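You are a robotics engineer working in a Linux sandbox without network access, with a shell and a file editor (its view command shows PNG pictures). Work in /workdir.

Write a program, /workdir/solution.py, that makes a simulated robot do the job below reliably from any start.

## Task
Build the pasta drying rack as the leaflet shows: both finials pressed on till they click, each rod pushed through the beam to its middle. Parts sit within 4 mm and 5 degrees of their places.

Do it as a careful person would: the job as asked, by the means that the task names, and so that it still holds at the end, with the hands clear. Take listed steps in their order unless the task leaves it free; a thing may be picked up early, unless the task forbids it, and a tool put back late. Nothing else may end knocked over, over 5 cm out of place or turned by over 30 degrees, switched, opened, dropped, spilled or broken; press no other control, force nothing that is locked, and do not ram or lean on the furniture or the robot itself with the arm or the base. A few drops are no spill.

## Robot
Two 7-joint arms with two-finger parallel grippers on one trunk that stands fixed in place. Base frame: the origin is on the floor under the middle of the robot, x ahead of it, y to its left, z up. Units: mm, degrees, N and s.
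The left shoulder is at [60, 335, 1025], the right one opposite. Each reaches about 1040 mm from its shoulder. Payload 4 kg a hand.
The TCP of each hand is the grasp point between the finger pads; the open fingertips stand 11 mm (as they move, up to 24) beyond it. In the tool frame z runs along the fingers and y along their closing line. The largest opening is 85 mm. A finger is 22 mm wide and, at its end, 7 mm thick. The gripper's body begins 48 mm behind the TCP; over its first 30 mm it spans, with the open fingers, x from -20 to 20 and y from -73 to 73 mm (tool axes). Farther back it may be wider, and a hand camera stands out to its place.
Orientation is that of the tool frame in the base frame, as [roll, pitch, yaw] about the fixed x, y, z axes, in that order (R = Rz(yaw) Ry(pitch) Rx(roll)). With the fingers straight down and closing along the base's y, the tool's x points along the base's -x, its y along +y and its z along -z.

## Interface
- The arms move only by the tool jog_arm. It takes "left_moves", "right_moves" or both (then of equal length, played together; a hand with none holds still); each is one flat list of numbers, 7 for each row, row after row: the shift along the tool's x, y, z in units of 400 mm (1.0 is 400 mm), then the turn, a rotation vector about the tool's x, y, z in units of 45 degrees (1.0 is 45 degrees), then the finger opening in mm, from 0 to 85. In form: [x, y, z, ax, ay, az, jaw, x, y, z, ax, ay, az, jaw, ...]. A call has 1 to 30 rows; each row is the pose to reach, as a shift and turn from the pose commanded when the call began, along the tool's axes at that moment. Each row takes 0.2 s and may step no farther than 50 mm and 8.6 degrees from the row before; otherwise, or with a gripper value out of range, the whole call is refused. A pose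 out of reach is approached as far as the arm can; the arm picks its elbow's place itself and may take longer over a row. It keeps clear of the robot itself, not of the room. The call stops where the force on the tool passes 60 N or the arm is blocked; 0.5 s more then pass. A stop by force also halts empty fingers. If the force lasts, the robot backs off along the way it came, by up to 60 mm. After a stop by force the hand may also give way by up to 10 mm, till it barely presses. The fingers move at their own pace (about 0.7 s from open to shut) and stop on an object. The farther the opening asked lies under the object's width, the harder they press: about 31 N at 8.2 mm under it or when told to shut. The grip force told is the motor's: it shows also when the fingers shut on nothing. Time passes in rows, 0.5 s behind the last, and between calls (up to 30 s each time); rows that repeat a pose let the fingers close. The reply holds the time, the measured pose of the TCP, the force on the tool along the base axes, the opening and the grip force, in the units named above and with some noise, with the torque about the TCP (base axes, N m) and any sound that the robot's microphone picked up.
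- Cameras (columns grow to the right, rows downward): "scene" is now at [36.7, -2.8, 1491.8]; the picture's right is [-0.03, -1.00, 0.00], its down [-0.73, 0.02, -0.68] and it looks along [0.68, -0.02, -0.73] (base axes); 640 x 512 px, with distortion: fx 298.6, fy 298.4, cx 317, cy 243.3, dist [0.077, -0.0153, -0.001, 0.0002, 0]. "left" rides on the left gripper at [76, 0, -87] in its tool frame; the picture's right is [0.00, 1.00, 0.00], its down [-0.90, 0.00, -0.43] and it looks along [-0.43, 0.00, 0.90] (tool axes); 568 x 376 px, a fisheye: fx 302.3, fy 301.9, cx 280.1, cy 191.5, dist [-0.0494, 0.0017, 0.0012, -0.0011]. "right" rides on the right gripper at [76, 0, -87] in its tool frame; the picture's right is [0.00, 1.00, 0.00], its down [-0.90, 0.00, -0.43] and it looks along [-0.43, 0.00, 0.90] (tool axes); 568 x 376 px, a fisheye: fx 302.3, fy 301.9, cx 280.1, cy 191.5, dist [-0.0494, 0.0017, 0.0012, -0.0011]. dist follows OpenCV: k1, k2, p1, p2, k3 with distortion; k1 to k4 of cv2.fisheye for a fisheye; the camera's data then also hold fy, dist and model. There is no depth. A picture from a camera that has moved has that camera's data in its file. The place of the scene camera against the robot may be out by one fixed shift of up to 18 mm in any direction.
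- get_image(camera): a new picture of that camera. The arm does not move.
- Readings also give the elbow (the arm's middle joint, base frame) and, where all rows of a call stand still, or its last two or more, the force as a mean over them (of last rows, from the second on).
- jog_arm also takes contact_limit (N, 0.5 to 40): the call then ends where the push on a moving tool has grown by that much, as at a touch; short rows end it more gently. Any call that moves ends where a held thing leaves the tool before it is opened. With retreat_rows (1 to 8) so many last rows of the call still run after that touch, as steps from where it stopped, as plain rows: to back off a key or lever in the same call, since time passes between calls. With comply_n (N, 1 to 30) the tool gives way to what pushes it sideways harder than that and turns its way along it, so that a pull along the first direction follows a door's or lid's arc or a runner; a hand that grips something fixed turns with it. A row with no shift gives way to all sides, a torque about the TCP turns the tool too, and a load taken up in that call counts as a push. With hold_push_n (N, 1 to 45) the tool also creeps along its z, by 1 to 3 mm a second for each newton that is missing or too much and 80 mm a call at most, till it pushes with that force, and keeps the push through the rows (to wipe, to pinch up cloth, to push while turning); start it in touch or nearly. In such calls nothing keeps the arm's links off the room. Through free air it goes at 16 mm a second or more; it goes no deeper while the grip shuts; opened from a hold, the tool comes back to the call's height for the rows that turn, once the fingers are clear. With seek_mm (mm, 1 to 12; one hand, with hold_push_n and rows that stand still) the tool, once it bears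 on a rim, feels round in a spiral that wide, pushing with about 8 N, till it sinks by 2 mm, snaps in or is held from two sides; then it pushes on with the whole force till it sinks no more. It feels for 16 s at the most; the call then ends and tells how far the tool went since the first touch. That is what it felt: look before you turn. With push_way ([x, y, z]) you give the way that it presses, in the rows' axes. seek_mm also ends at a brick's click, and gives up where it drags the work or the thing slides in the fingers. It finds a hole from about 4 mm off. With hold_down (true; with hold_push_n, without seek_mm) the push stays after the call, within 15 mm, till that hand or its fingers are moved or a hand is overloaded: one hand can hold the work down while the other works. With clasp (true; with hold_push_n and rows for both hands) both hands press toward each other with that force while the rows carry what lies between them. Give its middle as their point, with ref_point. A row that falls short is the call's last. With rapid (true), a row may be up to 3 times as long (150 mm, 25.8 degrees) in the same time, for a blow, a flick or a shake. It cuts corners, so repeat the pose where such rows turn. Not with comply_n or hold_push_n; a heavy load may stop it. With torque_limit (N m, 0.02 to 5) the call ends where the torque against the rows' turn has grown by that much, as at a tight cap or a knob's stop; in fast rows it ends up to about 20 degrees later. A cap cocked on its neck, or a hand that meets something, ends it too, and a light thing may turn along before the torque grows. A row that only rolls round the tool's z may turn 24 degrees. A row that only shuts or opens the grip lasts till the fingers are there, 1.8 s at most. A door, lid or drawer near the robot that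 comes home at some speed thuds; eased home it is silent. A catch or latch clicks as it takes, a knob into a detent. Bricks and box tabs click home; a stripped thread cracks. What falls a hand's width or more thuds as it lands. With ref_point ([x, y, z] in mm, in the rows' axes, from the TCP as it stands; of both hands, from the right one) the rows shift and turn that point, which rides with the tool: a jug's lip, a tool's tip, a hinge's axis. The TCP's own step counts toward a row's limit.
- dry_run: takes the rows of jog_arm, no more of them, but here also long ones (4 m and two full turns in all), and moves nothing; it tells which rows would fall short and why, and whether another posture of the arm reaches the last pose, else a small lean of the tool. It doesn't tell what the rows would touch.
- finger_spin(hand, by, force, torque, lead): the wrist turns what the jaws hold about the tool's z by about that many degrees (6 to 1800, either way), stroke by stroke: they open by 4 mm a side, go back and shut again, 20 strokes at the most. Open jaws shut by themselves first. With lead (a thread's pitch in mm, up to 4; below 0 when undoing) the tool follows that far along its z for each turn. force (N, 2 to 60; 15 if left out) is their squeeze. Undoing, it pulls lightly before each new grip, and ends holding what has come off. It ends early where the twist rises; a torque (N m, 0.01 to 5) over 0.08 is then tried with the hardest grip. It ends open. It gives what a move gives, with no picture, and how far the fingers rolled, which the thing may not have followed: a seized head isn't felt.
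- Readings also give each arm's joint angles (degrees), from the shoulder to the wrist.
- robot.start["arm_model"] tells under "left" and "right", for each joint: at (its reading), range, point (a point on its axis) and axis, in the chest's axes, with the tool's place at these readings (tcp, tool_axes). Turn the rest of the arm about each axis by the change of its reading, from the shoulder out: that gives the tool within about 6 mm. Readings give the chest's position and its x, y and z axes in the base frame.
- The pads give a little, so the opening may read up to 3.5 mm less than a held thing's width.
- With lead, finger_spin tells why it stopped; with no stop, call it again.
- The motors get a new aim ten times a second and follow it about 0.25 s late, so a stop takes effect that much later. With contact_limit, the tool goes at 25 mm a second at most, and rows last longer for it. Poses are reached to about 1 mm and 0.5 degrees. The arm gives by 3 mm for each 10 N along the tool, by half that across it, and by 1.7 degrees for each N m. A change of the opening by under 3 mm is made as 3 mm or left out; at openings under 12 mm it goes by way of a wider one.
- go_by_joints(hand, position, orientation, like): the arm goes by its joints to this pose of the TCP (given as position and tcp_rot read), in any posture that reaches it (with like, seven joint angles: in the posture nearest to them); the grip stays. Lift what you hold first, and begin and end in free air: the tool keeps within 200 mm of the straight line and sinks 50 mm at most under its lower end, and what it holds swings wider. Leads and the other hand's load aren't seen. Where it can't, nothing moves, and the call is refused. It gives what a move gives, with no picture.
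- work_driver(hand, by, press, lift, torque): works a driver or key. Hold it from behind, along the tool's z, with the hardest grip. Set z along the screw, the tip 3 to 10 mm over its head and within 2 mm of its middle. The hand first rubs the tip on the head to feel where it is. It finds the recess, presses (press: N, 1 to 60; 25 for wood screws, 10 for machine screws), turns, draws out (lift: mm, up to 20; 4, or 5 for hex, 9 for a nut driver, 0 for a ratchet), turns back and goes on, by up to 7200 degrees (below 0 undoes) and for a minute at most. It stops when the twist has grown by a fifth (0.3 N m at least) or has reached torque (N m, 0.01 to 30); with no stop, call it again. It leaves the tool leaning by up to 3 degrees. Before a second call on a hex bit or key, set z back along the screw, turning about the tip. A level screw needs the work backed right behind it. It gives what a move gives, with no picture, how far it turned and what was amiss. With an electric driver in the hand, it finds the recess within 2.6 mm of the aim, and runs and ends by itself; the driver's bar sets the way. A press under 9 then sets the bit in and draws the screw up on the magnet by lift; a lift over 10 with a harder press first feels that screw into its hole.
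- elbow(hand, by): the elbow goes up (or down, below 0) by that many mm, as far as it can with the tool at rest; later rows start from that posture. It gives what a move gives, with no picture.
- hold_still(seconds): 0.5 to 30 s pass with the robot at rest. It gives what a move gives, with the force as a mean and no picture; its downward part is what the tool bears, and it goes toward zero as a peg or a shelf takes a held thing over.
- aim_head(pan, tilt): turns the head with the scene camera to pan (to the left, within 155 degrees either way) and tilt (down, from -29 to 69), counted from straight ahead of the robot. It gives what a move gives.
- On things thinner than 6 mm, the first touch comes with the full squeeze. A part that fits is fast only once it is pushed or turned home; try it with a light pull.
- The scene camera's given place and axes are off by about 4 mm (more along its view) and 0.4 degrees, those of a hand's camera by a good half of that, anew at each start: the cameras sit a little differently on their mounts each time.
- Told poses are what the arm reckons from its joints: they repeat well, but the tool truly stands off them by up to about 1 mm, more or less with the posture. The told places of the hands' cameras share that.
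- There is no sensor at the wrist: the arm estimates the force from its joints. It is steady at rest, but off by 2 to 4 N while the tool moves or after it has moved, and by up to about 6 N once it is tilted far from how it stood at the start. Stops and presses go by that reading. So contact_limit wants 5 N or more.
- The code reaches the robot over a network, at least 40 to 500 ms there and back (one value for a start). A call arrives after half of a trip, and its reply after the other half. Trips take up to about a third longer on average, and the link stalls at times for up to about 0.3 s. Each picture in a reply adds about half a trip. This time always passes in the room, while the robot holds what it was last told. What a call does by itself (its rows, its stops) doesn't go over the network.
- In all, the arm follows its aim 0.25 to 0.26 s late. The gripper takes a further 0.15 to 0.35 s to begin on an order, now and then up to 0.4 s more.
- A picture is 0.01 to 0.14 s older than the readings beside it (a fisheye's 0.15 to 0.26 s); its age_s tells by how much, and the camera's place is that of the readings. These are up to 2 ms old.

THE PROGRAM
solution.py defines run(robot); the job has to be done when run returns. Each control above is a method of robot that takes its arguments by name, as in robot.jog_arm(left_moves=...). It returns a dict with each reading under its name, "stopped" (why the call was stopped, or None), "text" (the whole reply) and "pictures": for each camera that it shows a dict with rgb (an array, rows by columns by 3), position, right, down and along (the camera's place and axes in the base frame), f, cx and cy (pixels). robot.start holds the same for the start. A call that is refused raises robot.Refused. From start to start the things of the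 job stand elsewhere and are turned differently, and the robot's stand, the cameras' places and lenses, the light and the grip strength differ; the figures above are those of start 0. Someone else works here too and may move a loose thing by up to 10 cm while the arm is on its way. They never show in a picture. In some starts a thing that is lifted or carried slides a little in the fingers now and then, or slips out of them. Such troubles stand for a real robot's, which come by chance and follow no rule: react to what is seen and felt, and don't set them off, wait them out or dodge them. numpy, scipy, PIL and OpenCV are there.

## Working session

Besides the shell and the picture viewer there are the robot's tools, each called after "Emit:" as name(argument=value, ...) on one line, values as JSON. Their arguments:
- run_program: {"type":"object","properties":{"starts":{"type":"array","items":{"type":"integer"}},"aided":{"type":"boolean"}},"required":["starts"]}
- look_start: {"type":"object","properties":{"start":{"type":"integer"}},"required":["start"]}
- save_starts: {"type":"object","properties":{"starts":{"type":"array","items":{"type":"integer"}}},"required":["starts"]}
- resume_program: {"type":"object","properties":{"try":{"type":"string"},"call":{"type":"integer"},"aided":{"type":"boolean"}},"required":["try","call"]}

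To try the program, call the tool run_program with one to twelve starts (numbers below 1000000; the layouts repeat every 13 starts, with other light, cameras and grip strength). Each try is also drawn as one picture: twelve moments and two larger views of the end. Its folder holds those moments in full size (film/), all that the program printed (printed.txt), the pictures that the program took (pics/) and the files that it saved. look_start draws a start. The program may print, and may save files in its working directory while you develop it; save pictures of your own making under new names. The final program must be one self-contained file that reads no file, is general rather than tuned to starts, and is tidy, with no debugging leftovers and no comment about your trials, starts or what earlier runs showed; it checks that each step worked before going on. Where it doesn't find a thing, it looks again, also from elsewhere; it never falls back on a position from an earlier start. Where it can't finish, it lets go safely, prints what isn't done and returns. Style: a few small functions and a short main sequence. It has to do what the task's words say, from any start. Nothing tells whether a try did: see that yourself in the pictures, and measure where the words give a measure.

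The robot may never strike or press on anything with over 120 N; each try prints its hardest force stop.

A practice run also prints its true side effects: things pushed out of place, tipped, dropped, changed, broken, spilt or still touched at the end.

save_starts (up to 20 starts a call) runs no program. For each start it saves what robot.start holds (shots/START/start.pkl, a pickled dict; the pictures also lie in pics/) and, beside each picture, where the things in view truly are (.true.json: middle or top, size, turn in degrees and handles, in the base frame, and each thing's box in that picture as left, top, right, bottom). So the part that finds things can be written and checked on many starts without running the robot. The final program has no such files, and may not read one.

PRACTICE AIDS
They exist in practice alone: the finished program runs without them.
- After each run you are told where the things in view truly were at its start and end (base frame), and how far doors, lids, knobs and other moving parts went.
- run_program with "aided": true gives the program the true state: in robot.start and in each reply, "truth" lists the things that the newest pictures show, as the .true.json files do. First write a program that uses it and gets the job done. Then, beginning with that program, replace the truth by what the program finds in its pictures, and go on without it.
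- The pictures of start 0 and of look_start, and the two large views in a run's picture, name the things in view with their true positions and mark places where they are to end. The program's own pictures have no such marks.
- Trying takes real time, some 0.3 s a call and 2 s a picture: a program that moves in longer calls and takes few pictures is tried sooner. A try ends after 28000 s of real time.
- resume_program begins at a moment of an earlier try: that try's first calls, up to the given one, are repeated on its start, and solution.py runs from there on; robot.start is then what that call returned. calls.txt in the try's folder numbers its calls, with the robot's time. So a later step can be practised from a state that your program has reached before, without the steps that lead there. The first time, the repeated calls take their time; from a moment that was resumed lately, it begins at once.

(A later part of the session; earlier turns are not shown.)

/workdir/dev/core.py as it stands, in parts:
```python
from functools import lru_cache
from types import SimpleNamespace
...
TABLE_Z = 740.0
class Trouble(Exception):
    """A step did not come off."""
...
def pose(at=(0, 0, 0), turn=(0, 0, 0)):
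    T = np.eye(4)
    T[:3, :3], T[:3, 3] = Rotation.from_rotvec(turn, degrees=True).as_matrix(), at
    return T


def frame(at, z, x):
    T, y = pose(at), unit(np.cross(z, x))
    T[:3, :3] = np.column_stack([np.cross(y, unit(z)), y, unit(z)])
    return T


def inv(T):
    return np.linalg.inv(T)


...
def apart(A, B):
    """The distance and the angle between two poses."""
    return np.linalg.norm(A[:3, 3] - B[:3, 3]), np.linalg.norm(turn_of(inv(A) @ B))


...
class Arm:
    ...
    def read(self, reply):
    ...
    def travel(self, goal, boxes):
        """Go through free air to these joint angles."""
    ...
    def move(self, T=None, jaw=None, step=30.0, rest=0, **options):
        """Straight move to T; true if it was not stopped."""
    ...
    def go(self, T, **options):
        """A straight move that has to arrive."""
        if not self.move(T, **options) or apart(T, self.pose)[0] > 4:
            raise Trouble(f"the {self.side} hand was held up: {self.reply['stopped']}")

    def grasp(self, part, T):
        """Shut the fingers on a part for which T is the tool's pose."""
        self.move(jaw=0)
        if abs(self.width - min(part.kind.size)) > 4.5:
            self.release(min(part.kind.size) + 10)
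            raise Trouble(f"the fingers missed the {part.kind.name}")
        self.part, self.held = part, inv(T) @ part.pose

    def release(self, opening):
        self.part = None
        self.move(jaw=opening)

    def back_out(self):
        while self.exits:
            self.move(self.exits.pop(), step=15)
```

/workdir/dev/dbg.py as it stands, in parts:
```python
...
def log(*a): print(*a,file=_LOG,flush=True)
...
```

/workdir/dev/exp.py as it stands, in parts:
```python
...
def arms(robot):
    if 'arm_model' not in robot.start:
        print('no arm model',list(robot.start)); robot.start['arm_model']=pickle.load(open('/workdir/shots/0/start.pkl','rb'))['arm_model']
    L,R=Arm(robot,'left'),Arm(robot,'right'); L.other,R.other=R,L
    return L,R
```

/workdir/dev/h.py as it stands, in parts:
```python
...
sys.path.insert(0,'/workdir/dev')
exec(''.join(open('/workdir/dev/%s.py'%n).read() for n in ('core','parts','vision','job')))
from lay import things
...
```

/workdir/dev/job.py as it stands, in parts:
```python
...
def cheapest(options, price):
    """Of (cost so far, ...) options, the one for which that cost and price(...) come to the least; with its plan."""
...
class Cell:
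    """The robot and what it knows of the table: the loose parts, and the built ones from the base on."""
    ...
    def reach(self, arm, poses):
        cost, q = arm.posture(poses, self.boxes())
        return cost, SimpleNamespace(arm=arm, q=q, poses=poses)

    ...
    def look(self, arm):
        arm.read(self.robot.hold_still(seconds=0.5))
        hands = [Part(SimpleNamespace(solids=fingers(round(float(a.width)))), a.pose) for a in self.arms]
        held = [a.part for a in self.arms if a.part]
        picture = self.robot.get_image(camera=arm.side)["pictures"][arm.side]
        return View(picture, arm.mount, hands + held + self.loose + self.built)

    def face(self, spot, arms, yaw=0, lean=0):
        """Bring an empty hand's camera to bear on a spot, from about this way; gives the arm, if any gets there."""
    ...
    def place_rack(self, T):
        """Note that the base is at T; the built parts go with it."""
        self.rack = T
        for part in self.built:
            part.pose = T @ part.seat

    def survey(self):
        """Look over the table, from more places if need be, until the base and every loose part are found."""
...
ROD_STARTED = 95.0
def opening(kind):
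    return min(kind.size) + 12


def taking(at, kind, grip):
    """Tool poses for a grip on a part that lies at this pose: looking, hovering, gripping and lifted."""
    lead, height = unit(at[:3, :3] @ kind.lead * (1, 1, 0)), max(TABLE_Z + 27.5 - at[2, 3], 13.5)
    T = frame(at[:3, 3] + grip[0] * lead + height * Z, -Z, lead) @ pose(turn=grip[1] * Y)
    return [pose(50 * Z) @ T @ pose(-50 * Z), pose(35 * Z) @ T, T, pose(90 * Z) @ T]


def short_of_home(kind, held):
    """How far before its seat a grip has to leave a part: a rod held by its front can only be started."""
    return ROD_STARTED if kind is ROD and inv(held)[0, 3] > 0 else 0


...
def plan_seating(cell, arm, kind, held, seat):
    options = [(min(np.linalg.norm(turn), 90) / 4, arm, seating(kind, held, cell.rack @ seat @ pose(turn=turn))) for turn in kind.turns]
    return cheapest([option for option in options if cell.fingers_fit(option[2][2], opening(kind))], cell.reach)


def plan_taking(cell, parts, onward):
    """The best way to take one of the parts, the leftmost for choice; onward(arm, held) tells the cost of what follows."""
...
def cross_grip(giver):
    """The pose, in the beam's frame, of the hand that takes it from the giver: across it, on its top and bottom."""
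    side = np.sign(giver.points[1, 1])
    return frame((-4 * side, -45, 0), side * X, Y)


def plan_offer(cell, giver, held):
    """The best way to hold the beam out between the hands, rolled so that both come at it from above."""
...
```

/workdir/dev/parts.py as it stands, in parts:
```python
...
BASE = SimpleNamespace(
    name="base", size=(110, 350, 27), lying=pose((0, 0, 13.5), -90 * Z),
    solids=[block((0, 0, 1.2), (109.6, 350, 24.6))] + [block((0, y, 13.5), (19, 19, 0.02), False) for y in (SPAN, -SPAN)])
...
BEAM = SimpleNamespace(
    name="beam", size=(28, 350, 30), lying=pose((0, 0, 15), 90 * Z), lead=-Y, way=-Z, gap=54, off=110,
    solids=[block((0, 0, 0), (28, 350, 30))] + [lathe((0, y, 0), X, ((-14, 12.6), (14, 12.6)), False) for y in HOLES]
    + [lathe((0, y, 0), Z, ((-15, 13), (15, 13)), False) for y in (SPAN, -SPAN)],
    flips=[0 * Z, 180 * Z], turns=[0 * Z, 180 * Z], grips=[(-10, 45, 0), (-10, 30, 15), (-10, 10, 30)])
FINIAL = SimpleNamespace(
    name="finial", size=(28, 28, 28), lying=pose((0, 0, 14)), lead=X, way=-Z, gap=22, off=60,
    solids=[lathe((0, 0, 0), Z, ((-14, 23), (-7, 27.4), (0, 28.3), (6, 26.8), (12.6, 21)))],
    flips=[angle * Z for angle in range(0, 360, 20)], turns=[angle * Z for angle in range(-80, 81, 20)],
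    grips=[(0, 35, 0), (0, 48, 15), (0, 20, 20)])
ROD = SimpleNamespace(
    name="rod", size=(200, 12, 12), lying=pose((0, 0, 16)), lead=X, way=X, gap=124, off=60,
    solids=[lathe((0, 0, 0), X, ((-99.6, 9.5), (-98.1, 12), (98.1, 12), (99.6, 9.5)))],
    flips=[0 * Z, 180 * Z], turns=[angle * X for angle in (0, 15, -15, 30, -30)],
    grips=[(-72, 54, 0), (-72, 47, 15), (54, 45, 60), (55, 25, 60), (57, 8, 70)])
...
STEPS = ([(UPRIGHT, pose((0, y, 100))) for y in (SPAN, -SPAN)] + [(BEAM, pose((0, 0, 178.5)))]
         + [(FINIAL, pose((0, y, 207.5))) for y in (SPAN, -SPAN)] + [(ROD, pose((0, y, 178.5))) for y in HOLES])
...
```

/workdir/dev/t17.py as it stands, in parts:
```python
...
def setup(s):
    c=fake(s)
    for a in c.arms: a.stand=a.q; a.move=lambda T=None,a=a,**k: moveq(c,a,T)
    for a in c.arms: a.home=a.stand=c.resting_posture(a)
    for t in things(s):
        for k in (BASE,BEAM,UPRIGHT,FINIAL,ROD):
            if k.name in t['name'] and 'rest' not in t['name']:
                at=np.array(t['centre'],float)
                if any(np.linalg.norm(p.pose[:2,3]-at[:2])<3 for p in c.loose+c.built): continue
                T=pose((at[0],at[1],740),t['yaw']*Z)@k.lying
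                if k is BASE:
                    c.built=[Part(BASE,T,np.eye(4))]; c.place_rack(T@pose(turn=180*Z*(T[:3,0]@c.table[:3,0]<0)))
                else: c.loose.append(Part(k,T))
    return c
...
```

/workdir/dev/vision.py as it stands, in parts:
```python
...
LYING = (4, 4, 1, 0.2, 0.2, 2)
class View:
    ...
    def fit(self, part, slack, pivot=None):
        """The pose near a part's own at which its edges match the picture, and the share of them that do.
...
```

```bash
cd /workdir/dev; cat > act.py <<'E'


# ---------------------------------------------------------------- checking by sight

def sight(view, part, slack, pivot=None, least=0.6):
    T, share = view.fit(part, slack, pivot)
    if share < least:
        raise Trouble(f"the {part.kind.name} is not where it should be")
    return T


def sight_rack(cell, view):
    """Take the rack's pose from a picture: by the beam once that is on, else by the base."""
    part = next((part for part in cell.built if part.kind is BEAM), cell.built[0])
    level = frame((*part.pose[:2, 3], TABLE_Z + BASE.lying[2, 3] + part.seat[2, 3]), Z, part.pose[:3, 0])
    cell.place_rack(level @ inv(part.seat))
    cell.place_rack(sight(view, part, (5, 4, 1.5, 0.3, 0.3, 1.5), least=0.5) @ inv(part.seat))


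def sight_held(view, arm, own):
    """Take from a picture how the part sits in the fingers; it may have slid between them."""
    if own:
        view.fit(arm.part, (6, 0.5, 6, 0.5, 8, 0.5), arm.pose)
        T = sight(view, arm.part, (1, 0.4, 1, 0.3, 0.5, 0.3), arm.pose)
    else:
        T = sight(view, arm.part, (4, 4, 4, 1, 3, 1), arm.pose, 0.5)
    arm.held, arm.part.pose = inv(arm.pose) @ T, T


def sight_seated(cell, eye, part):
    """Take from a picture how a part sits in the rack."""
    view = cell.look(eye)
    if part.kind is ROD:
        sight_rack(cell, view)
        T = sight(view, part, (5, 0.5, 0.5, 0.1, 2, 1.5), cell.rack @ pose(part.seat[:3, 3] * (0, 1, 1)))
    else:
        T = sight(view, part, (3, 3, 3, 1, 1, 1), least=0.5)
    return inv(cell.rack) @ T


# ---------------------------------------------------------------- taking, handing over and putting down

def grip_part(cell, plan, slack, pivot=None):
    """Come over a part, looking twice, and shut the fingers on it."""
    arm, part = plan.arm, plan.part
    cell.travel(arm, plan.q)
    for stage in (0, 1):
        arm.go(taking(part.pose, part.kind, plan.grip)[stage], jaw=opening(part.kind))
        part.pose = sight(cell.look(arm), part, slack, pivot, 0.7)
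    _, hover, home, lifted = taking(part.pose, part.kind, plan.grip)
    arm.go(hover)
    arm.exits = [lifted]
    arm.go(home, step=6, contact_limit=10)
    arm.grasp(part, home)


def fetch(cell, kind, seat):
    plan = plan_taking(cell, [part for part in cell.loose if part.kind is kind], partial(seating_cost, cell, kind, seat))
    if not plan:
        raise Trouble(f"no {kind.name} is within reach")
    plan.part.pose = plan.at
    grip_part(cell, plan, LYING)
    plan.part.origin = plan.part.pose
    cell.loose.remove(plan.part)
    plan.arm.back_out()
    return plan.arm


def hand_over(cell, giver):
    """Pass the beam to the other hand, which can then carry it out ahead of itself."""
    taker, beam, offer = giver.other, giver.part, plan_offer(cell, giver, giver.held)[1]
    if not offer:
        raise Trouble("the beam cannot change hands")
    cell.travel(giver, offer.q)
    giver.stand = giver.q
    plan = cell.reach(taker, [beam.pose @ cross_grip(giver) @ pose(-back * Z) for back in (120, 0)])[1]
    if plan.q is None:
        raise Trouble("the beam cannot change hands")
    cell.travel(taker, plan.q)
    taker.exits = [plan.poses[0]]
    for back in (120, 60):
        taker.go(beam.pose @ cross_grip(giver) @ pose(-back * Z), jaw=60)
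        sight_held(cell.look(taker), giver, own=False)
    home = beam.pose @ cross_grip(giver)
    taker.go(home, step=10, contact_limit=10)
    taker.grasp(beam, home)
    taker.exits, giver.stand = [], giver.home
    giver.release(50)
    giver.go(giver.pose @ pose(-90 * Z))
    return taker


def put_down(cell, arm):
    """Lay the held part back where it was taken from, if need be on its side."""
    part = arm.part
    homes = [part.origin @ pose(turn=turn * Y) @ inv(arm.held) for turn in ((0, 90, -90) if part.kind is BEAM else (0,))]
    plan = cheapest([(0, arm, [pose(90 * Z) @ T, T]) for T in homes if T[2, 2] < -0.3], cell.reach)[1]
    if not plan:
        raise Trouble(f"there is no place to put the {part.kind.name} down")
    cell.travel(arm, plan.q)
    arm.move(pose(20 * Z) @ plan.poses[1])
    arm.move(plan.poses[1], step=4, contact_limit=8)
    arm.release(opening(part.kind))
    cell.loose.append(part)
    arm.move(plan.poses[0])


# ---------------------------------------------------------------- seating

PROBES = ((0, 0), (2, 0), (-2, 0), (4, 0), (-4, 0), (0, 2), (0, -2))


def aim(cell, arm, seat, short):
    """The tool pose that has the held part so far short of a seat."""
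    return cell.rack @ seat @ pose(-short * arm.part.kind.way) @ inv(arm.held)


def way_left(cell, arm, seat):
    return -(inv(cell.rack @ seat) @ arm.part.pose)[:3, 3] @ arm.part.kind.way


def line_up(cell, arm, eye, seat):
    """Bring the held part squarely before its seat, seeing both in one picture."""
    for _ in range(3):
        arm.go(aim(cell, arm, seat, arm.part.kind.gap))
        view = cell.look(eye)
        sight_rack(cell, view)
        sight_held(view, arm, eye is arm)
        if apart(cell.rack @ seat @ pose(-arm.part.kind.gap * arm.part.kind.way), arm.part.pose) < (1.0,):
            break
    arm.go(aim(cell, arm, seat, arm.part.kind.gap))


def press_home(cell, arm, seat):
    """Lower the held part into its seat and press it home, a finial till it clicks; false if it stands on the rim."""
    kind, free, pressed = arm.part.kind, arm.force[2], 0
    arm.move(aim(cell, arm, seat, -2), step=4, contact_limit=10)
    if way_left(cell, arm, seat) > kind.gap - 14:
        return False
    while True:
        home = "snap" in arm.reply.get("heard", "") if kind is FINIAL else way_left(cell, arm, seat) < 2
        if home or arm.force[2] - free > 50 or pressed > 70:
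            break
        before = arm.pose[2, 3]
        arm.move(aim(cell, arm, seat, way_left(cell, arm, seat) - 4), step=4, rest=2)
        pressed += 4 - (before - arm.pose[2, 3])
    arm.move(pose(pressed * Z) @ arm.pose, step=8)
    return home


def push_rod(cell, arm, seat, stops):
    """Push the held rod on to each of the stops; false if the beam gives way instead of letting it through."""
    for short in stops:
        arm.move(aim(cell, arm, seat, short), step=4 if short > 90 else 10, contact_limit=10)
        view, beam = cell.look(arm), next(part for part in cell.built if part.kind is BEAM)
        T, share = view.fit(beam, (8, 3, 2, 0.3, 2, 1.5))
        if share > 0.5 and (inv(beam.pose) @ T)[:3, 3] @ beam.seat[0, :3] > 2.5 or way_left(cell, arm, seat) > short + 3:
            return False
    return True


def leave(cell, arm):
    """Let go of a part that is in the rack, and draw back."""
    part = arm.part
    part.seat = inv(cell.rack) @ part.pose
    cell.built.append(part)
    arm.exits = [arm.pose @ pose(-110 * Z)]
    arm.release(opening(part.kind) - 2)
    arm.back_out()


def insert(cell, arm, seat):
    """Carry the held part to its seat and put it in; gives the arm whose camera has it in view."""
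    kind = arm.part.kind
    plan = plan_seating(cell, arm, kind, arm.held, seat)[1]
    if not plan:
        if kind is BEAM:
            return insert(cell, hand_over(cell, arm), seat)
        put_down(cell, arm)
        raise Trouble(f"the {kind.name} cannot be seated with this grip")
    seat, eye = inv(cell.rack) @ plan.poses[2] @ arm.held @ pose(short_of_home(kind, arm.held) * kind.way), arm
    cell.travel(arm, plan.q)
    arm.go(plan.poses[0])
    if kind is BEAM:
        arm.stand = arm.q
        eye = cell.face(cell.rack @ pose(170 * Z), [arm.other], -45 * np.sign(arm.other.points[1, 1]), 30) or arm
        arm.stand = arm.home
    view = cell.look(eye)
    sight_rack(cell, view)
    sight_held(view, arm, eye is arm)
    arm.exits = plan.poses[:1]
    for along, across in PROBES:
        side = inv(arm.held)[:3, 1]
        probe = seat @ pose(along * np.cross(side, kind.way) + across * side)
        line_up(cell, arm, eye, probe)
        arm.exits = [plan.poses[0], arm.pose]
        stops = (105, ROD_STARTED) if short_of_home(kind, arm.held) else (105, 55, 0)
        if push_rod(cell, arm, probe, stops) if kind is ROD else press_home(cell, arm, probe):
            part = arm.part
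            leave(cell, arm)
            if kind is not ROD:
                part.seat = seat
                cell.place_rack(cell.rack)
            return part, eye
        arm.move(arm.exits.pop(), step=10)
    raise Trouble(f"the {kind.name} does not go in")


def centre_rod(cell, rod, seat):
    """Take a rod that is in the beam by its near end and push it on to its middle; gives the arm."""
    def price(arm, grip):
        poses = taking(rod.pose, ROD, grip)
        home = cell.rack @ seat @ inv(rod.pose) @ poses[2]
        cost, plan = cell.reach(arm, poses[:3] + [home, home @ pose(-110 * Z)])
        plan.part, plan.grip = rod, grip
        return cost, plan

    rod.pose = frame(rod.pose[:3, 3], Z, rod.pose[:3, 0])
    plan = cheapest([(abs(lean - 40), arm, (-75, lean)) for arm in cell.arms for lean in (40, 25, 10, -10)], price)[1]
    if not plan:
        raise Trouble("the rod's end is out of reach")
    arm = plan.arm
    grip_part(cell, plan, (2, 1, 1, 0.1, 2, 1.5), cell.rack @ seat)
    cell.built.remove(rod)
    try:
        left = way_left(cell, arm, seat)
        arm.go(aim(cell, arm, seat, left))
        push_rod(cell, arm, seat, [short for short in (40,) if short < left - 10] + [0])
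    finally:
        if arm.part:
            leave(cell, arm)
    return arm


def build_in(cell, kind, seat):
    """One step of the leaflet, taken up from wherever it stands."""
    part = next((part for part in cell.built if part.kind is kind and abs(part.seat[1, 3] - seat[1, 3]) < 12), None)
    if not part:
        part, eye = insert(cell, next((arm for arm in cell.arms if arm.part), None) or fetch(cell, kind, seat), seat)
    else:
        eye = cell.face(cell.rack @ pose(seat[:3, 3]), cell.arms, lean=15)
    for _ in range(3):
        seen = sight_seated(cell, eye, part)
        if kind is not ROD:
            break
        part.seat, part.pose = seen, cell.rack @ seen
        if abs(seen[0, 3]) < 2:
            break
        eye = centre_rod(cell, part, seat)
    if np.linalg.norm(seen[:3, 3] - seat[:3, 3]) > 4:
        raise Trouble(f"the {kind.name} does not sit right")


def recover(cell):
    """After a trouble: back out, and look over the table anew."""
    for arm in cell.arms:
        arm.stand = arm.home
        arm.back_out()
    cell.survey()


def run(robot):
    cell = Cell(robot)
    cell.survey()
    for number, (kind, seat) in enumerate(STEPS):
        for attempt in range(3):
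            try:
                log("STEP", number, kind.name, attempt)
                build_in(cell, kind, seat)
                break
            except Trouble as trouble:
                print(number, trouble)
                log("TROUBLE", trouble)
                recover(cell)
        else:
            print("not done from step", number)
            break
    cell.travel(cell.arms[0], cell.arms[0].home)
E
sed -i 's/from functools import lru_cache/from functools import lru_cache, partial/' core.py
cat > mk.sh <<'E'
#!/bin/sh
cd /workdir/dev && cat core.py parts.py vision.py job.py act.py dbg.py ${1:+$1.py} > ../solution.py
E
sed -i "s/for n in ('core','parts','vision','job')/for n in ('core','parts','vision','job','act')/" h.py
sed -i "s/T=pose((at\[0\],at\[1\],740),t\['yaw'\]\*Z)/T=pose((at[0],at[1],740),(t['yaw']+180)*Z)/" t17.py
sh mk.sh; python3 -c "import ast;ast.parse(open('/workdir/solution.py').read())"
export OMP_NUM_THREADS=1; (timeout 550 python3 t17.py 0 1 2 3 4 5 6 > o1.txt 2>&1 &  timeout 550 python3 t17.py 7 8 9 10 11 12 > o2.txt 2>&1; wait); cut -c1-110 o1.txt o2.txt
```

```text
0 13 0 33 uL(-15,32):24 uR(-15,32):26 bR(-10,30)>25,16W:52 fL(0,35):15 fR(0,35):11 rR(-72,54):19 rR(-72,54):17
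1 13 1 31 uR(-15,32):43 uR(-15,32):25 bL(-10,30)>79,46W:19 fL(0,35):14 fL(0,48):9 rL(-72,47):17 rL(-72,47):28 
2 13 2 27 uR(-15,32):28 uR(-15,32):24 bL(-10,30)>49,34W:25 fL(0,35):13 fL(0,35):18 rL(-72,47):34 rL(-72,47):45
3 13 3 35 uL(-15,32):25 uR(-15,32):25 bL(-10,30)>50,37W:32 fL(0,35):18 fR(0,35):14 rL(55,25):17 rL(55,25):26 r
4 13 4 23 uL(-15,32):33 uR(-15,45):28 bR(-10,45)W:56 fL(0,35):14 fL(0,35):16 rL(55,25):14 rL(55,25):21 rL(55,2
5 13 5 22 uL(-15,45):24 uR(-15,45):22 bL(-10,30)>52,36W:25 fL(0,35):19 fR(0,35):16 rL(-72,47):23 rL(-72,47):27
6 13 6 24 uR(-15,32):27 uR(-15,32):27 bR(-10,45)W:67 fL(0,35):16 fR(0,35):12 rR(-72,54):16 rR(-72,47):19 rR(-7
7 13 7 33 uR(-15,45):23 uR(-15,32):26 bL(-10,30)>69,45W:25 fL(0,35):18 fR(0,35):34 rL(-72,47):33 rL(-72,47):54
8 13 8 21 uR(-15,32):25 uR(-15,32):25 bL(-10,30)>52,36W:46 fL(0,35):16 fR(0,35):12 rL(-72,47):29 rL(55,25):29 
9 13 9 22 uR(-15,32):25 uR(-15,45):20 bL(-10,45)W:30 fR(0,35):10 fR(0,35):22 rL(-72,47):36 rL(-72,47):31 rL(55
10 13 10 13 uR(-15,32):32 upright NONE bL(-10,10)>32,21W:21 fL(0,35):11 fR(0,35):9 rR(-72,54):19 rR(-72,47):19
11 13 11 24 uR(-15,32):26 uR(-15,45):23 bL(-10,45)W:40 fL(0,35):16 fR(0,35):19 rL(55,25):31 rL(55,25):46 rL(55
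12 13 12 21 uL(-15,32):45 uL(-15,32):57 bL(-10,30)W:26 fL(0,35):26 fL(0,35):16 rL(55,25):33 rL(57,8):30 rL(57,
```

Emit:
run_program(starts=[0], aided=true)

```text
start 0: the program ran to its end; ended at 1060 s after 714 calls; force stops 0; side effects: none; picture: runs/020_start0/film.png
truly, at the start (base frame, mm): pasta rack base middle [794.0, -82.0, 753.0], turned -87.0 degrees; rack upright middle [584.0, 108.0, 754.0], turned -97.0 degrees; rack upright middle [584.0, -137.0, 754.0], turned -92.0 degrees; rack beam middle [523.0, -15.0, 755.0], turned 90.0 degrees; drying rod middle [739.0, 395.0, 756.0], turned -112.0 degrees; drying rod middle [723.0, 357.0, 756.0], turned -112.0 degrees; drying rod middle [707.0, 318.0, 756.0], turned -112.0 degrees; drying rod middle [691.0, 279.0, 756.0], turned -112.0 degrees; drying rod middle [670.0, -365.0, 756.0], turned -51.0 degrees; drying rod middle [696.0, -397.0, 756.0], turned -51.0 degrees; drying rod middle [723.0, -430.0, 756.0], turned -51.0 degrees; drying rod middle [749.0, -463.0, 756.0], turned -51.0 degrees; rack finial middle [662.0, 90.0, 754.0], turned -144.0 degrees; rack finial middle [649.0, -89.0, 754.0], turned -161.0 degrees
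truly, at the end (base frame, mm): pasta rack base middle [794.0, -82.0, 753.0], turned -87.0 degrees; rack upright middle [786.0, 68.0, 853.0], turned -176.0 degrees; rack upright middle [801.0, -232.0, 853.0], turned 3.0 degrees; rack beam middle [794.0, -81.0, 932.0], turned 93.0 degrees; drying rod middle [784.0, 34.0, 932.0], turned -87.0 degrees; drying rod middle [790.0, 1.0, 932.0], turned -88.0 degrees; drying rod middle [790.0, -32.0, 932.0], turned -87.0 degrees; drying rod middle [792.0, -65.0, 932.0], turned -87.0 degrees; drying rod middle [795.0, -164.0, 932.0], turned -88.0 degrees; drying rod middle [696.0, -397.0, 756.0], turned -51.0 degrees; drying rod middle [797.0, -131.0, 932.0], turned -88.0 degrees; drying rod middle [794.0, -98.0, 932.0], turned -88.0 degrees; rack finial middle [786.0, 68.0, 961.0], turned -110.0 degrees; rack finial middle [801.0, -232.0, 961.0], turned -111.0 degrees; rod rest middle [709.0, -414.0, 746.0], turned -51.0 degrees
4 the finial is not where it should be
11 the rod does not sit right
11 the rod does not sit right
11 the rod does not sit right
not done from step 11
```

View /workdir/runs/020_start0/film.png

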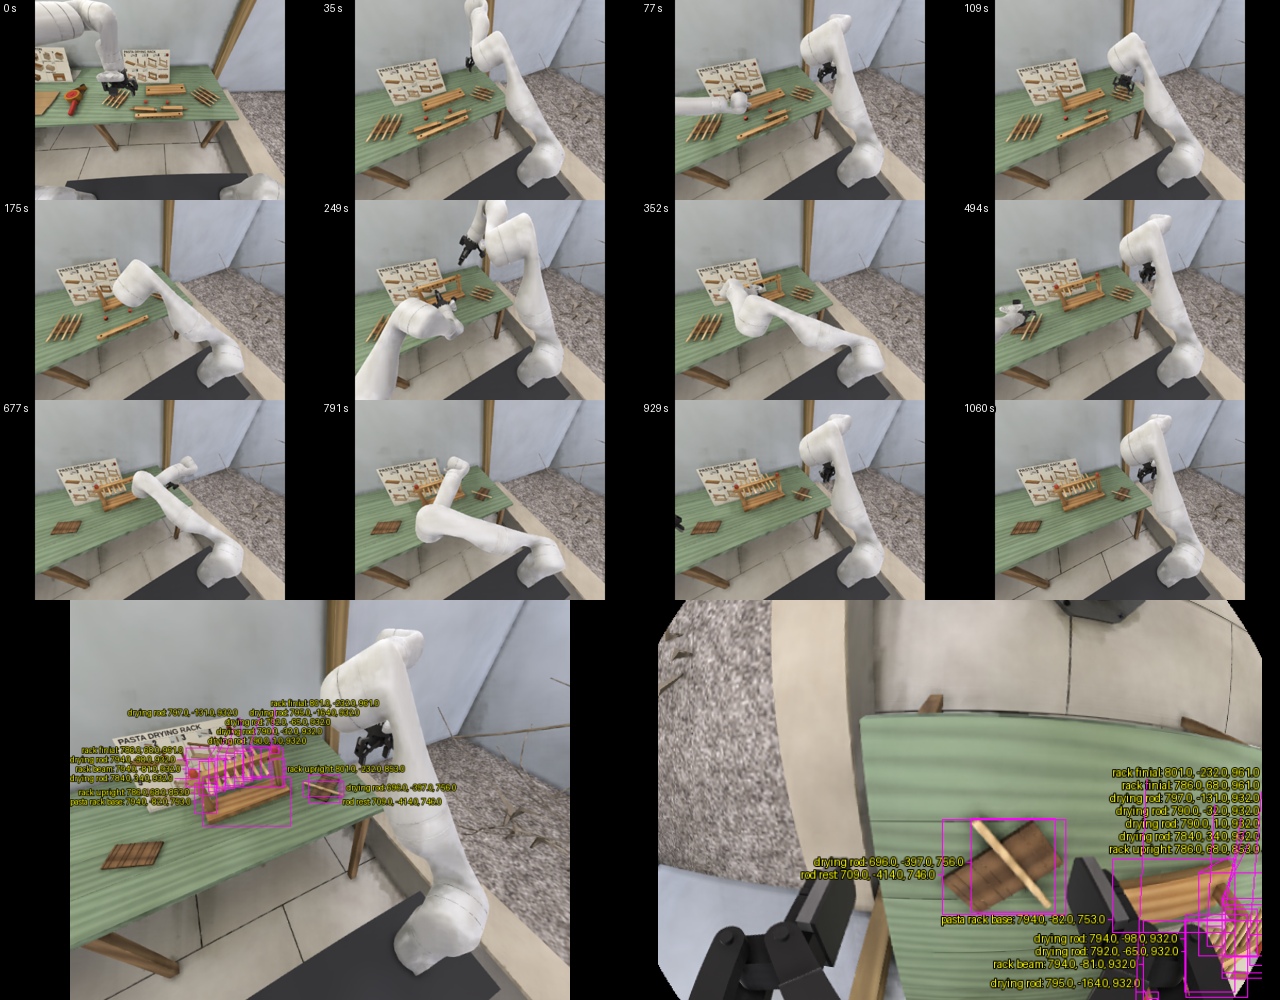

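```bash
cd /workdir/runs/020_start0; wc log.txt; cat > /workdir/dev/lg.sh <<'E'
#!/bin/sh
# lg.sh run from to : compact log between STEP numbers
awk -v a="$2" -v b="$3" '/^STEP/{s=$2} s!=""&&s>=a&&s<=b' /workdir/runs/$1/log.txt | grep -v ' gbj \|look v' | sed 's/ q\[[^]]*\]//; s/, /,/g; s/  */ /g' | cut -c1-${4:-170}
E
sh /workdir/dev/lg.sh 020_start0 0 2
```

```text
  817 13250 77459 log.txt
STEP 0 upright 0
 47.7 l move [586.8,150.5,860.3] F[-0.9,0.7,-0.1] w40.0/0.1 e[-0.1,-0.3,-0.5,0.3,0.2,0.1] 
 fit v7 upright share 0.95 weak 0.72 d[1.1,-2.0,0.3,-0.0,-0.0,-0.1] at [582.9,106.9,754.2]
 50.1 l move [584.3,121.3,802.7] F[0.1,1.8,-0.6] w40.0/0.0 e[0.5,0.3,0.3,-0.2,-0.1,0.2] 
 fit v8 upright share 0.92 weak 0.55 d[0.0,0.5,0.0,0.0,-0.0,-0.0] at [582.9,107.4,754.2]
 52.0 l move [585.0,122.7,801.9] F[-0.7,1.7,-0.1] w40.0/0.0 e[-0.8,-0.3,0.4,0.0,-0.1,-0.2] 
 54.0 l move [583.8,121.9,767.4] F[0.1,2.2,1.4] w40.0/0.0 e[0.3,0.8,0.5,0.0,0.0,-0.2] cl 
 55.1 l move [583.9,121.9,767.8] F[1.7,1.1,1.7] w28.1/30.7 
 56.9 l move [585.0,122.8,857.4] F[0.0,1.3,-1.8] w28.1/31.1 e[-0.6,-0.3,-0.0,0.1,-0.2,-0.2] 
 72.8 l move [720.5,66.0,929.2] F[-1.1,-2.2,-0.7] w28.1/31.3 e[-1.2,0.6,0.2,0.1,0.2,-0.2] 
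 fit v9 base share 0.98 weak 0.86 d[1.4,-0.5,-0.8,0.0,0.1,0.1] at [792.9,-81.6,752.7]
 fit v9 upright share 0.83 weak 0.42 d[-0.3,-0.1,-0.3,0.1,0.3,-0.1] at [733.7,66.4,914.4]
 fit v9 upright share 0.85 weak 0.52 d[-0.1,-0.1,-0.2,0.1,0.0,-0.1] at [733.7,66.4,914.1]
 75.2 l move [772.4,67.7,895.7] F[-1.9,-1.6,2.5] w28.1/30.3 e[0.6,0.0,0.8,0.1,0.2,-0.2] 
 fit v10 base share 0.98 weak 0.90 d[-0.9,-0.3,-0.1,0.0,0.0,-0.0] at [792.0,-81.9,753.4]
 fit v10 upright share 0.86 weak 0.72 d[-0.1,0.2,-0.4,0.0,-0.1,-0.0] at [785.2,68.5,881.6]
 fit v10 upright share 0.80 weak 0.47 d[-0.1,0.2,-0.2,-0.0,0.0,-0.0] at [785.3,68.5,881.5]
 77.2 l move [770.3,66.5,897.2] F[-1.2,-1.1,0.9] w28.1/31.0 e[0.4,-0.5,-0.8,-0.1,0.1,0.1] 
 fit v11 base share 0.98 weak 0.90 d[0.2,0.0,0.1,0.0,-0.0,-0.0] at [792.1,-81.9,753.6]
 fit v11 upright share 0.81 weak 0.39 d[-0.2,0.1,0.2,-0.0,0.0,-0.0] at [783.9,67.7,882.5]
 fit v11 upright share 0.79 weak 0.47 d[-0.2,0.1,0.1,-0.0,-0.0,0.0] at [783.8,67.7,882.5]
 79.3 l move [771.8,67.1,896.6] F[-0.8,-1.6,1.7] w28.1/30.6 e[0.2,0.0,0.8,0.0,-0.4,-0.1] 
 81.4 l move [771.5,67.1,867.9] F[0.0,-2.0,4.1] w28.1/31.6 e[-1.6,0.0,-0.7,-0.1,-0.2,0.0] cl 
 82.2 l move [771.4,67.1,867.9] F[0.6,-2.0,5.0] w28.1/30.7 e[0.1,0.0,-0.1,0.0,-0.0,-0.0] 
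 83.3 l move [771.0,67.4,866.8] F[-1.1,-1.4,2.4] w38.0/0.1 
 85.5 l move [677.6,61.5,926.7] F[-1.4,-2.3,1.1] w38.0/0.0 e[-0.5,-0.5,-0.8,0.1,0.0,-0.0] 
 fit v12 upright share 0.94 weak 0.85 d[1.3,0.7,-0.6,0.1,0.3,-0.2] at [786.0,68.6,853.1]
STEP 1 upright 0
 118.2 r move [580.3,-178.3,859.0] F[0.3,0.9,1.4] w40.0/0.0 e[-1.0,-0.3,0.4,-0.0,0.0,-0.1] 
 fit v13 upright share 1.00 weak 1.00 d[2.1,1.5,1.2,0.0,-0.0,0.0] at [584.4,-134.7,754.9]
 120.5 r move [583.2,-149.7,803.3] F[1.2,-0.3,1.9] w40.0/0.1 e[-0.1,-0.6,0.1,-0.1,-0.1,0.3] 
 fit v14 upright share 0.93 weak 0.61 d[0.0,-0.2,0.2,0.0,-0.0,0.0] at [584.4,-134.9,755.1]
 122.5 r move [584.0,-149.7,803.9] F[1.0,0.4,1.1] w40.0/0.0 e[0.3,0.1,-0.2,0.2,-0.0,-0.2] 
 124.5 r move [584.3,-150.3,768.0] F[0.1,-0.3,2.7] w40.0/0.0 e[-0.6,0.5,0.3,0.2,-0.1,-0.1] cl 
 125.8 r move [584.3,-150.4,767.9] F[0.4,-0.1,2.4] w28.1/30.7 
 127.8 r move [583.3,-150.1,858.6] F[1.2,0.2,0.1] w28.1/30.5 e[-0.2,-0.5,-0.1,0.1,-0.1,-0.1] 
 142.8 r move [734.7,-234.3,929.6] F[1.9,-0.3,-0.4] w28.1/30.4 e[0.0,0.7,-0.6,0.1,0.2,0.1] 
 fit v15 base share 0.95 weak 0.80 d[0.6,0.0,-0.4,0.0,0.1,-0.1] at [792.7,-81.8,753.1]
 fit v15 upright share 0.86 weak 0.40 d[-0.8,-0.4,0.3,0.1,0.3,-0.1] at [748.9,-234.2,915.0]
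 fit v15 upright share 0.86 weak 0.51 d[-0.5,-0.4,0.1,0.1,-0.0,-0.1] at [748.6,-234.2,914.9]
 145.4 r move [786.8,-232.6,896.2] F[0.7,0.7,-0.4] w28.1/30.7 e[0.1,-0.7,0.6,-0.2,-0.5,-0.2] 
 fit v16 base share 0.85 weak 0.27 d[0.0,0.0,-0.6,0.1,0.0,0.1] at [792.7,-81.8,752.9]
 fit v16 upright share 0.75 weak 0.36 d[0.1,0.3,0.4,-0.0,0.3,0.0] at [800.8,-231.9,881.7]
 fit v16 upright share 0.76 weak 0.46 d[0.2,0.2,0.2,-0.0,0.1,0.0] at [800.6,-232.0,881.8]
 147.4 r move [786.7,-232.8,896.4] F[1.7,0.6,-0.3] w28.1/30.9 e[0.1,-0.4,0.3,-0.2,0.2,0.1] 
 149.6 r move [786.8,-232.0,867.5] F[2.9,-0.9,3.8] w28.1/31.1 e[-1.8,0.3,-0.7,0.1,-0.1,-0.2] cl 
 150.3 r move [786.8,-232.0,867.5] F[2.8,-0.8,4.1] w28.1/30.7 e[0.0,0.0,-0.0,-0.0,-0.0,-0.0] 
 151.5 r move [786.4,-231.3,866.0] F[2.4,0.0,0.8] w38.0/0.0 
 153.6 r move [692.8,-236.4,926.3] F[2.4,-0.4,-1.0] w38.0/0.0 e[-0.4,0.3,-1.0,-0.0,-0.0,-0.0] 
 fit v17 upright share 0.98 weak 0.91 d[-0.0,0.1,-0.6,0.0,0.1,0.0] at [800.3,-231.7,852.1]
STEP 2 beam 0
 182.0 r move [521.4,-49.7,861.9] F[0.2,0.1,-0.2] w41.1/0.1 e[0.1,-0.2,-0.3,-0.1,-0.4,0.3] 
 fit v18 beam share 0.99 weak 0.97 d[1.7,1.3,1.3,0.0,-0.0,-0.0] at [523.1,-13.3,756.1]
 184.4 r move [522.5,-22.9,804.4] F[1.2,0.7,0.9] w41.1/0.1 e[0.3,-0.6,0.3,0.1,-0.0,-0.2] 
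 fit v19 beam share 0.89 weak 0.45 d[0.5,-0.5,0.2,0.0,-0.0,-0.0] at [523.6,-13.8,756.2]
 186.4 r move [523.8,-23.3,804.8] F[0.9,0.6,0.5] w41.1/0.0 e[0.5,0.2,0.2,0.0,0.1,-0.3] 
 188.3 r move [523.8,-24.5,769.5] F[0.4,-0.7,1.5] w41.1/0.1 e[-0.7,0.2,-0.2,-0.2,-0.0,0.2] cl 
 189.5 r move [523.5,-24.3,769.4] F[0.2,-1.3,1.7] w28.1/31.3 
 191.4 r move [524.0,-23.2,861.0] F[1.3,0.1,-1.3] w28.1/30.8 e[1.2,0.4,-0.8,-0.2,-0.0,0.1] 
 203.3 l move [645.3,87.8,1137.1] F[0.0,2.1,0.2] w60.1/0.1 e[-0.3,-0.1,0.0,0.3,0.1,-0.1] 
 fit v20 beam share 0.98 weak 0.93 d[-1.7,0.4,0.6,0.1,0.1,-0.2] at [598.8,0.3,1048.6]
 205.7 l move [642.8,46.0,1092.7] F[0.5,2.2,0.1] w60.1/0.1 e[0.8,0.8,0.7,0.0,0.0,0.3] 
 fit v21 beam share 1.00 weak 1.00 d[0.2,-0.1,0.1,0.1,-0.0,-0.0] at [599.0,0.4,1048.8]
 209.9 l move [644.6,3.7,1051.3] F[0.0,2.4,1.0] w60.1/0.2 e[-0.6,0.3,0.2,0.1,-0.2,-0.1] cl 
 211.3 l move [644.4,3.9,1052.1] F[0.7,2.9,1.3] w29.9/30.1 
 212.4 r move [590.1,-9.5,1059.4] F[0.6,0.6,1.7] w49.7/0.1 
 213.8 r move [544.9,-65.2,1114.3] F[2.0,1.0,0.5] w49.7/0.0 e[-0.5,0.3,-0.3,0.1,0.1,0.1] 
 233.0 l move [676.7,-43.8,986.0] F[-1.0,-3.2,2.8] w29.9/31.1 e[0.8,-0.4,-0.1,0.1,-0.0,-0.2] 
 236.0 r move [648.5,-242.6,1156.1] F[0.9,-2.3,1.1] w85.3/0.1 
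 fit v22 base share 0.99 weak 0.96 d[0.8,0.1,-0.2,-0.0,-0.0,0.1] at [793.5,-81.7,753.3]
 fit v22 beam share 0.97 weak 0.86 d[0.8,0.3,0.7,0.2,0.2,0.1] at [683.6,-89.4,985.8]
 238.8 l move [785.9,-35.4,985.6] F[0.3,-1.4,1.7] w29.9/30.7 e[-0.7,0.4,-0.4,0.2,0.2,-0.0] 
 fit v23 base share 0.95 weak 0.83 d[0.2,-0.0,-0.2,-0.0,-0.1,-0.0] at [793.7,-81.8,753.3]
 fit v23 beam share 0.91 weak 0.72 d[0.2,0.0,0.1,-0.1,0.1,0.0] at [792.9,-81.1,985.3]
 241.0 l move [786.7,-36.7,986.7] F[-0.6,-2.2,2.0] w29.9/30.7 e[0.8,-0.6,0.3,-0.5,-0.2,-0.1] 
 244.6 l move [787.2,-36.0,931.9] F[-1.9,-1.6,4.9] w29.9/30.8 e[0.1,-1.8,0.8,0.3,-0.1,0.0] cl 
 245.3 l move [787.0,-36.0,931.9] F[-1.7,-1.8,5.1] w29.9/30.5 e[-0.0,-0.0,-0.2,-0.1,0.0,0.0] 
 246.5 l move [786.4,-35.6,930.1] F[-1.4,-2.8,1.7] w38.0/0.0 
 249.4 l move [677.5,-41.2,929.8] F[0.1,-2.1,2.5] w38.0/0.0 e[-0.9,1.7,0.4,0.0,0.0,0.0] 
 fit v24 beam share 0.95 weak 0.83 d[0.3,-0.0,-0.3,0.1,-0.1,0.0] at [793.8,-81.6,931.5]
```

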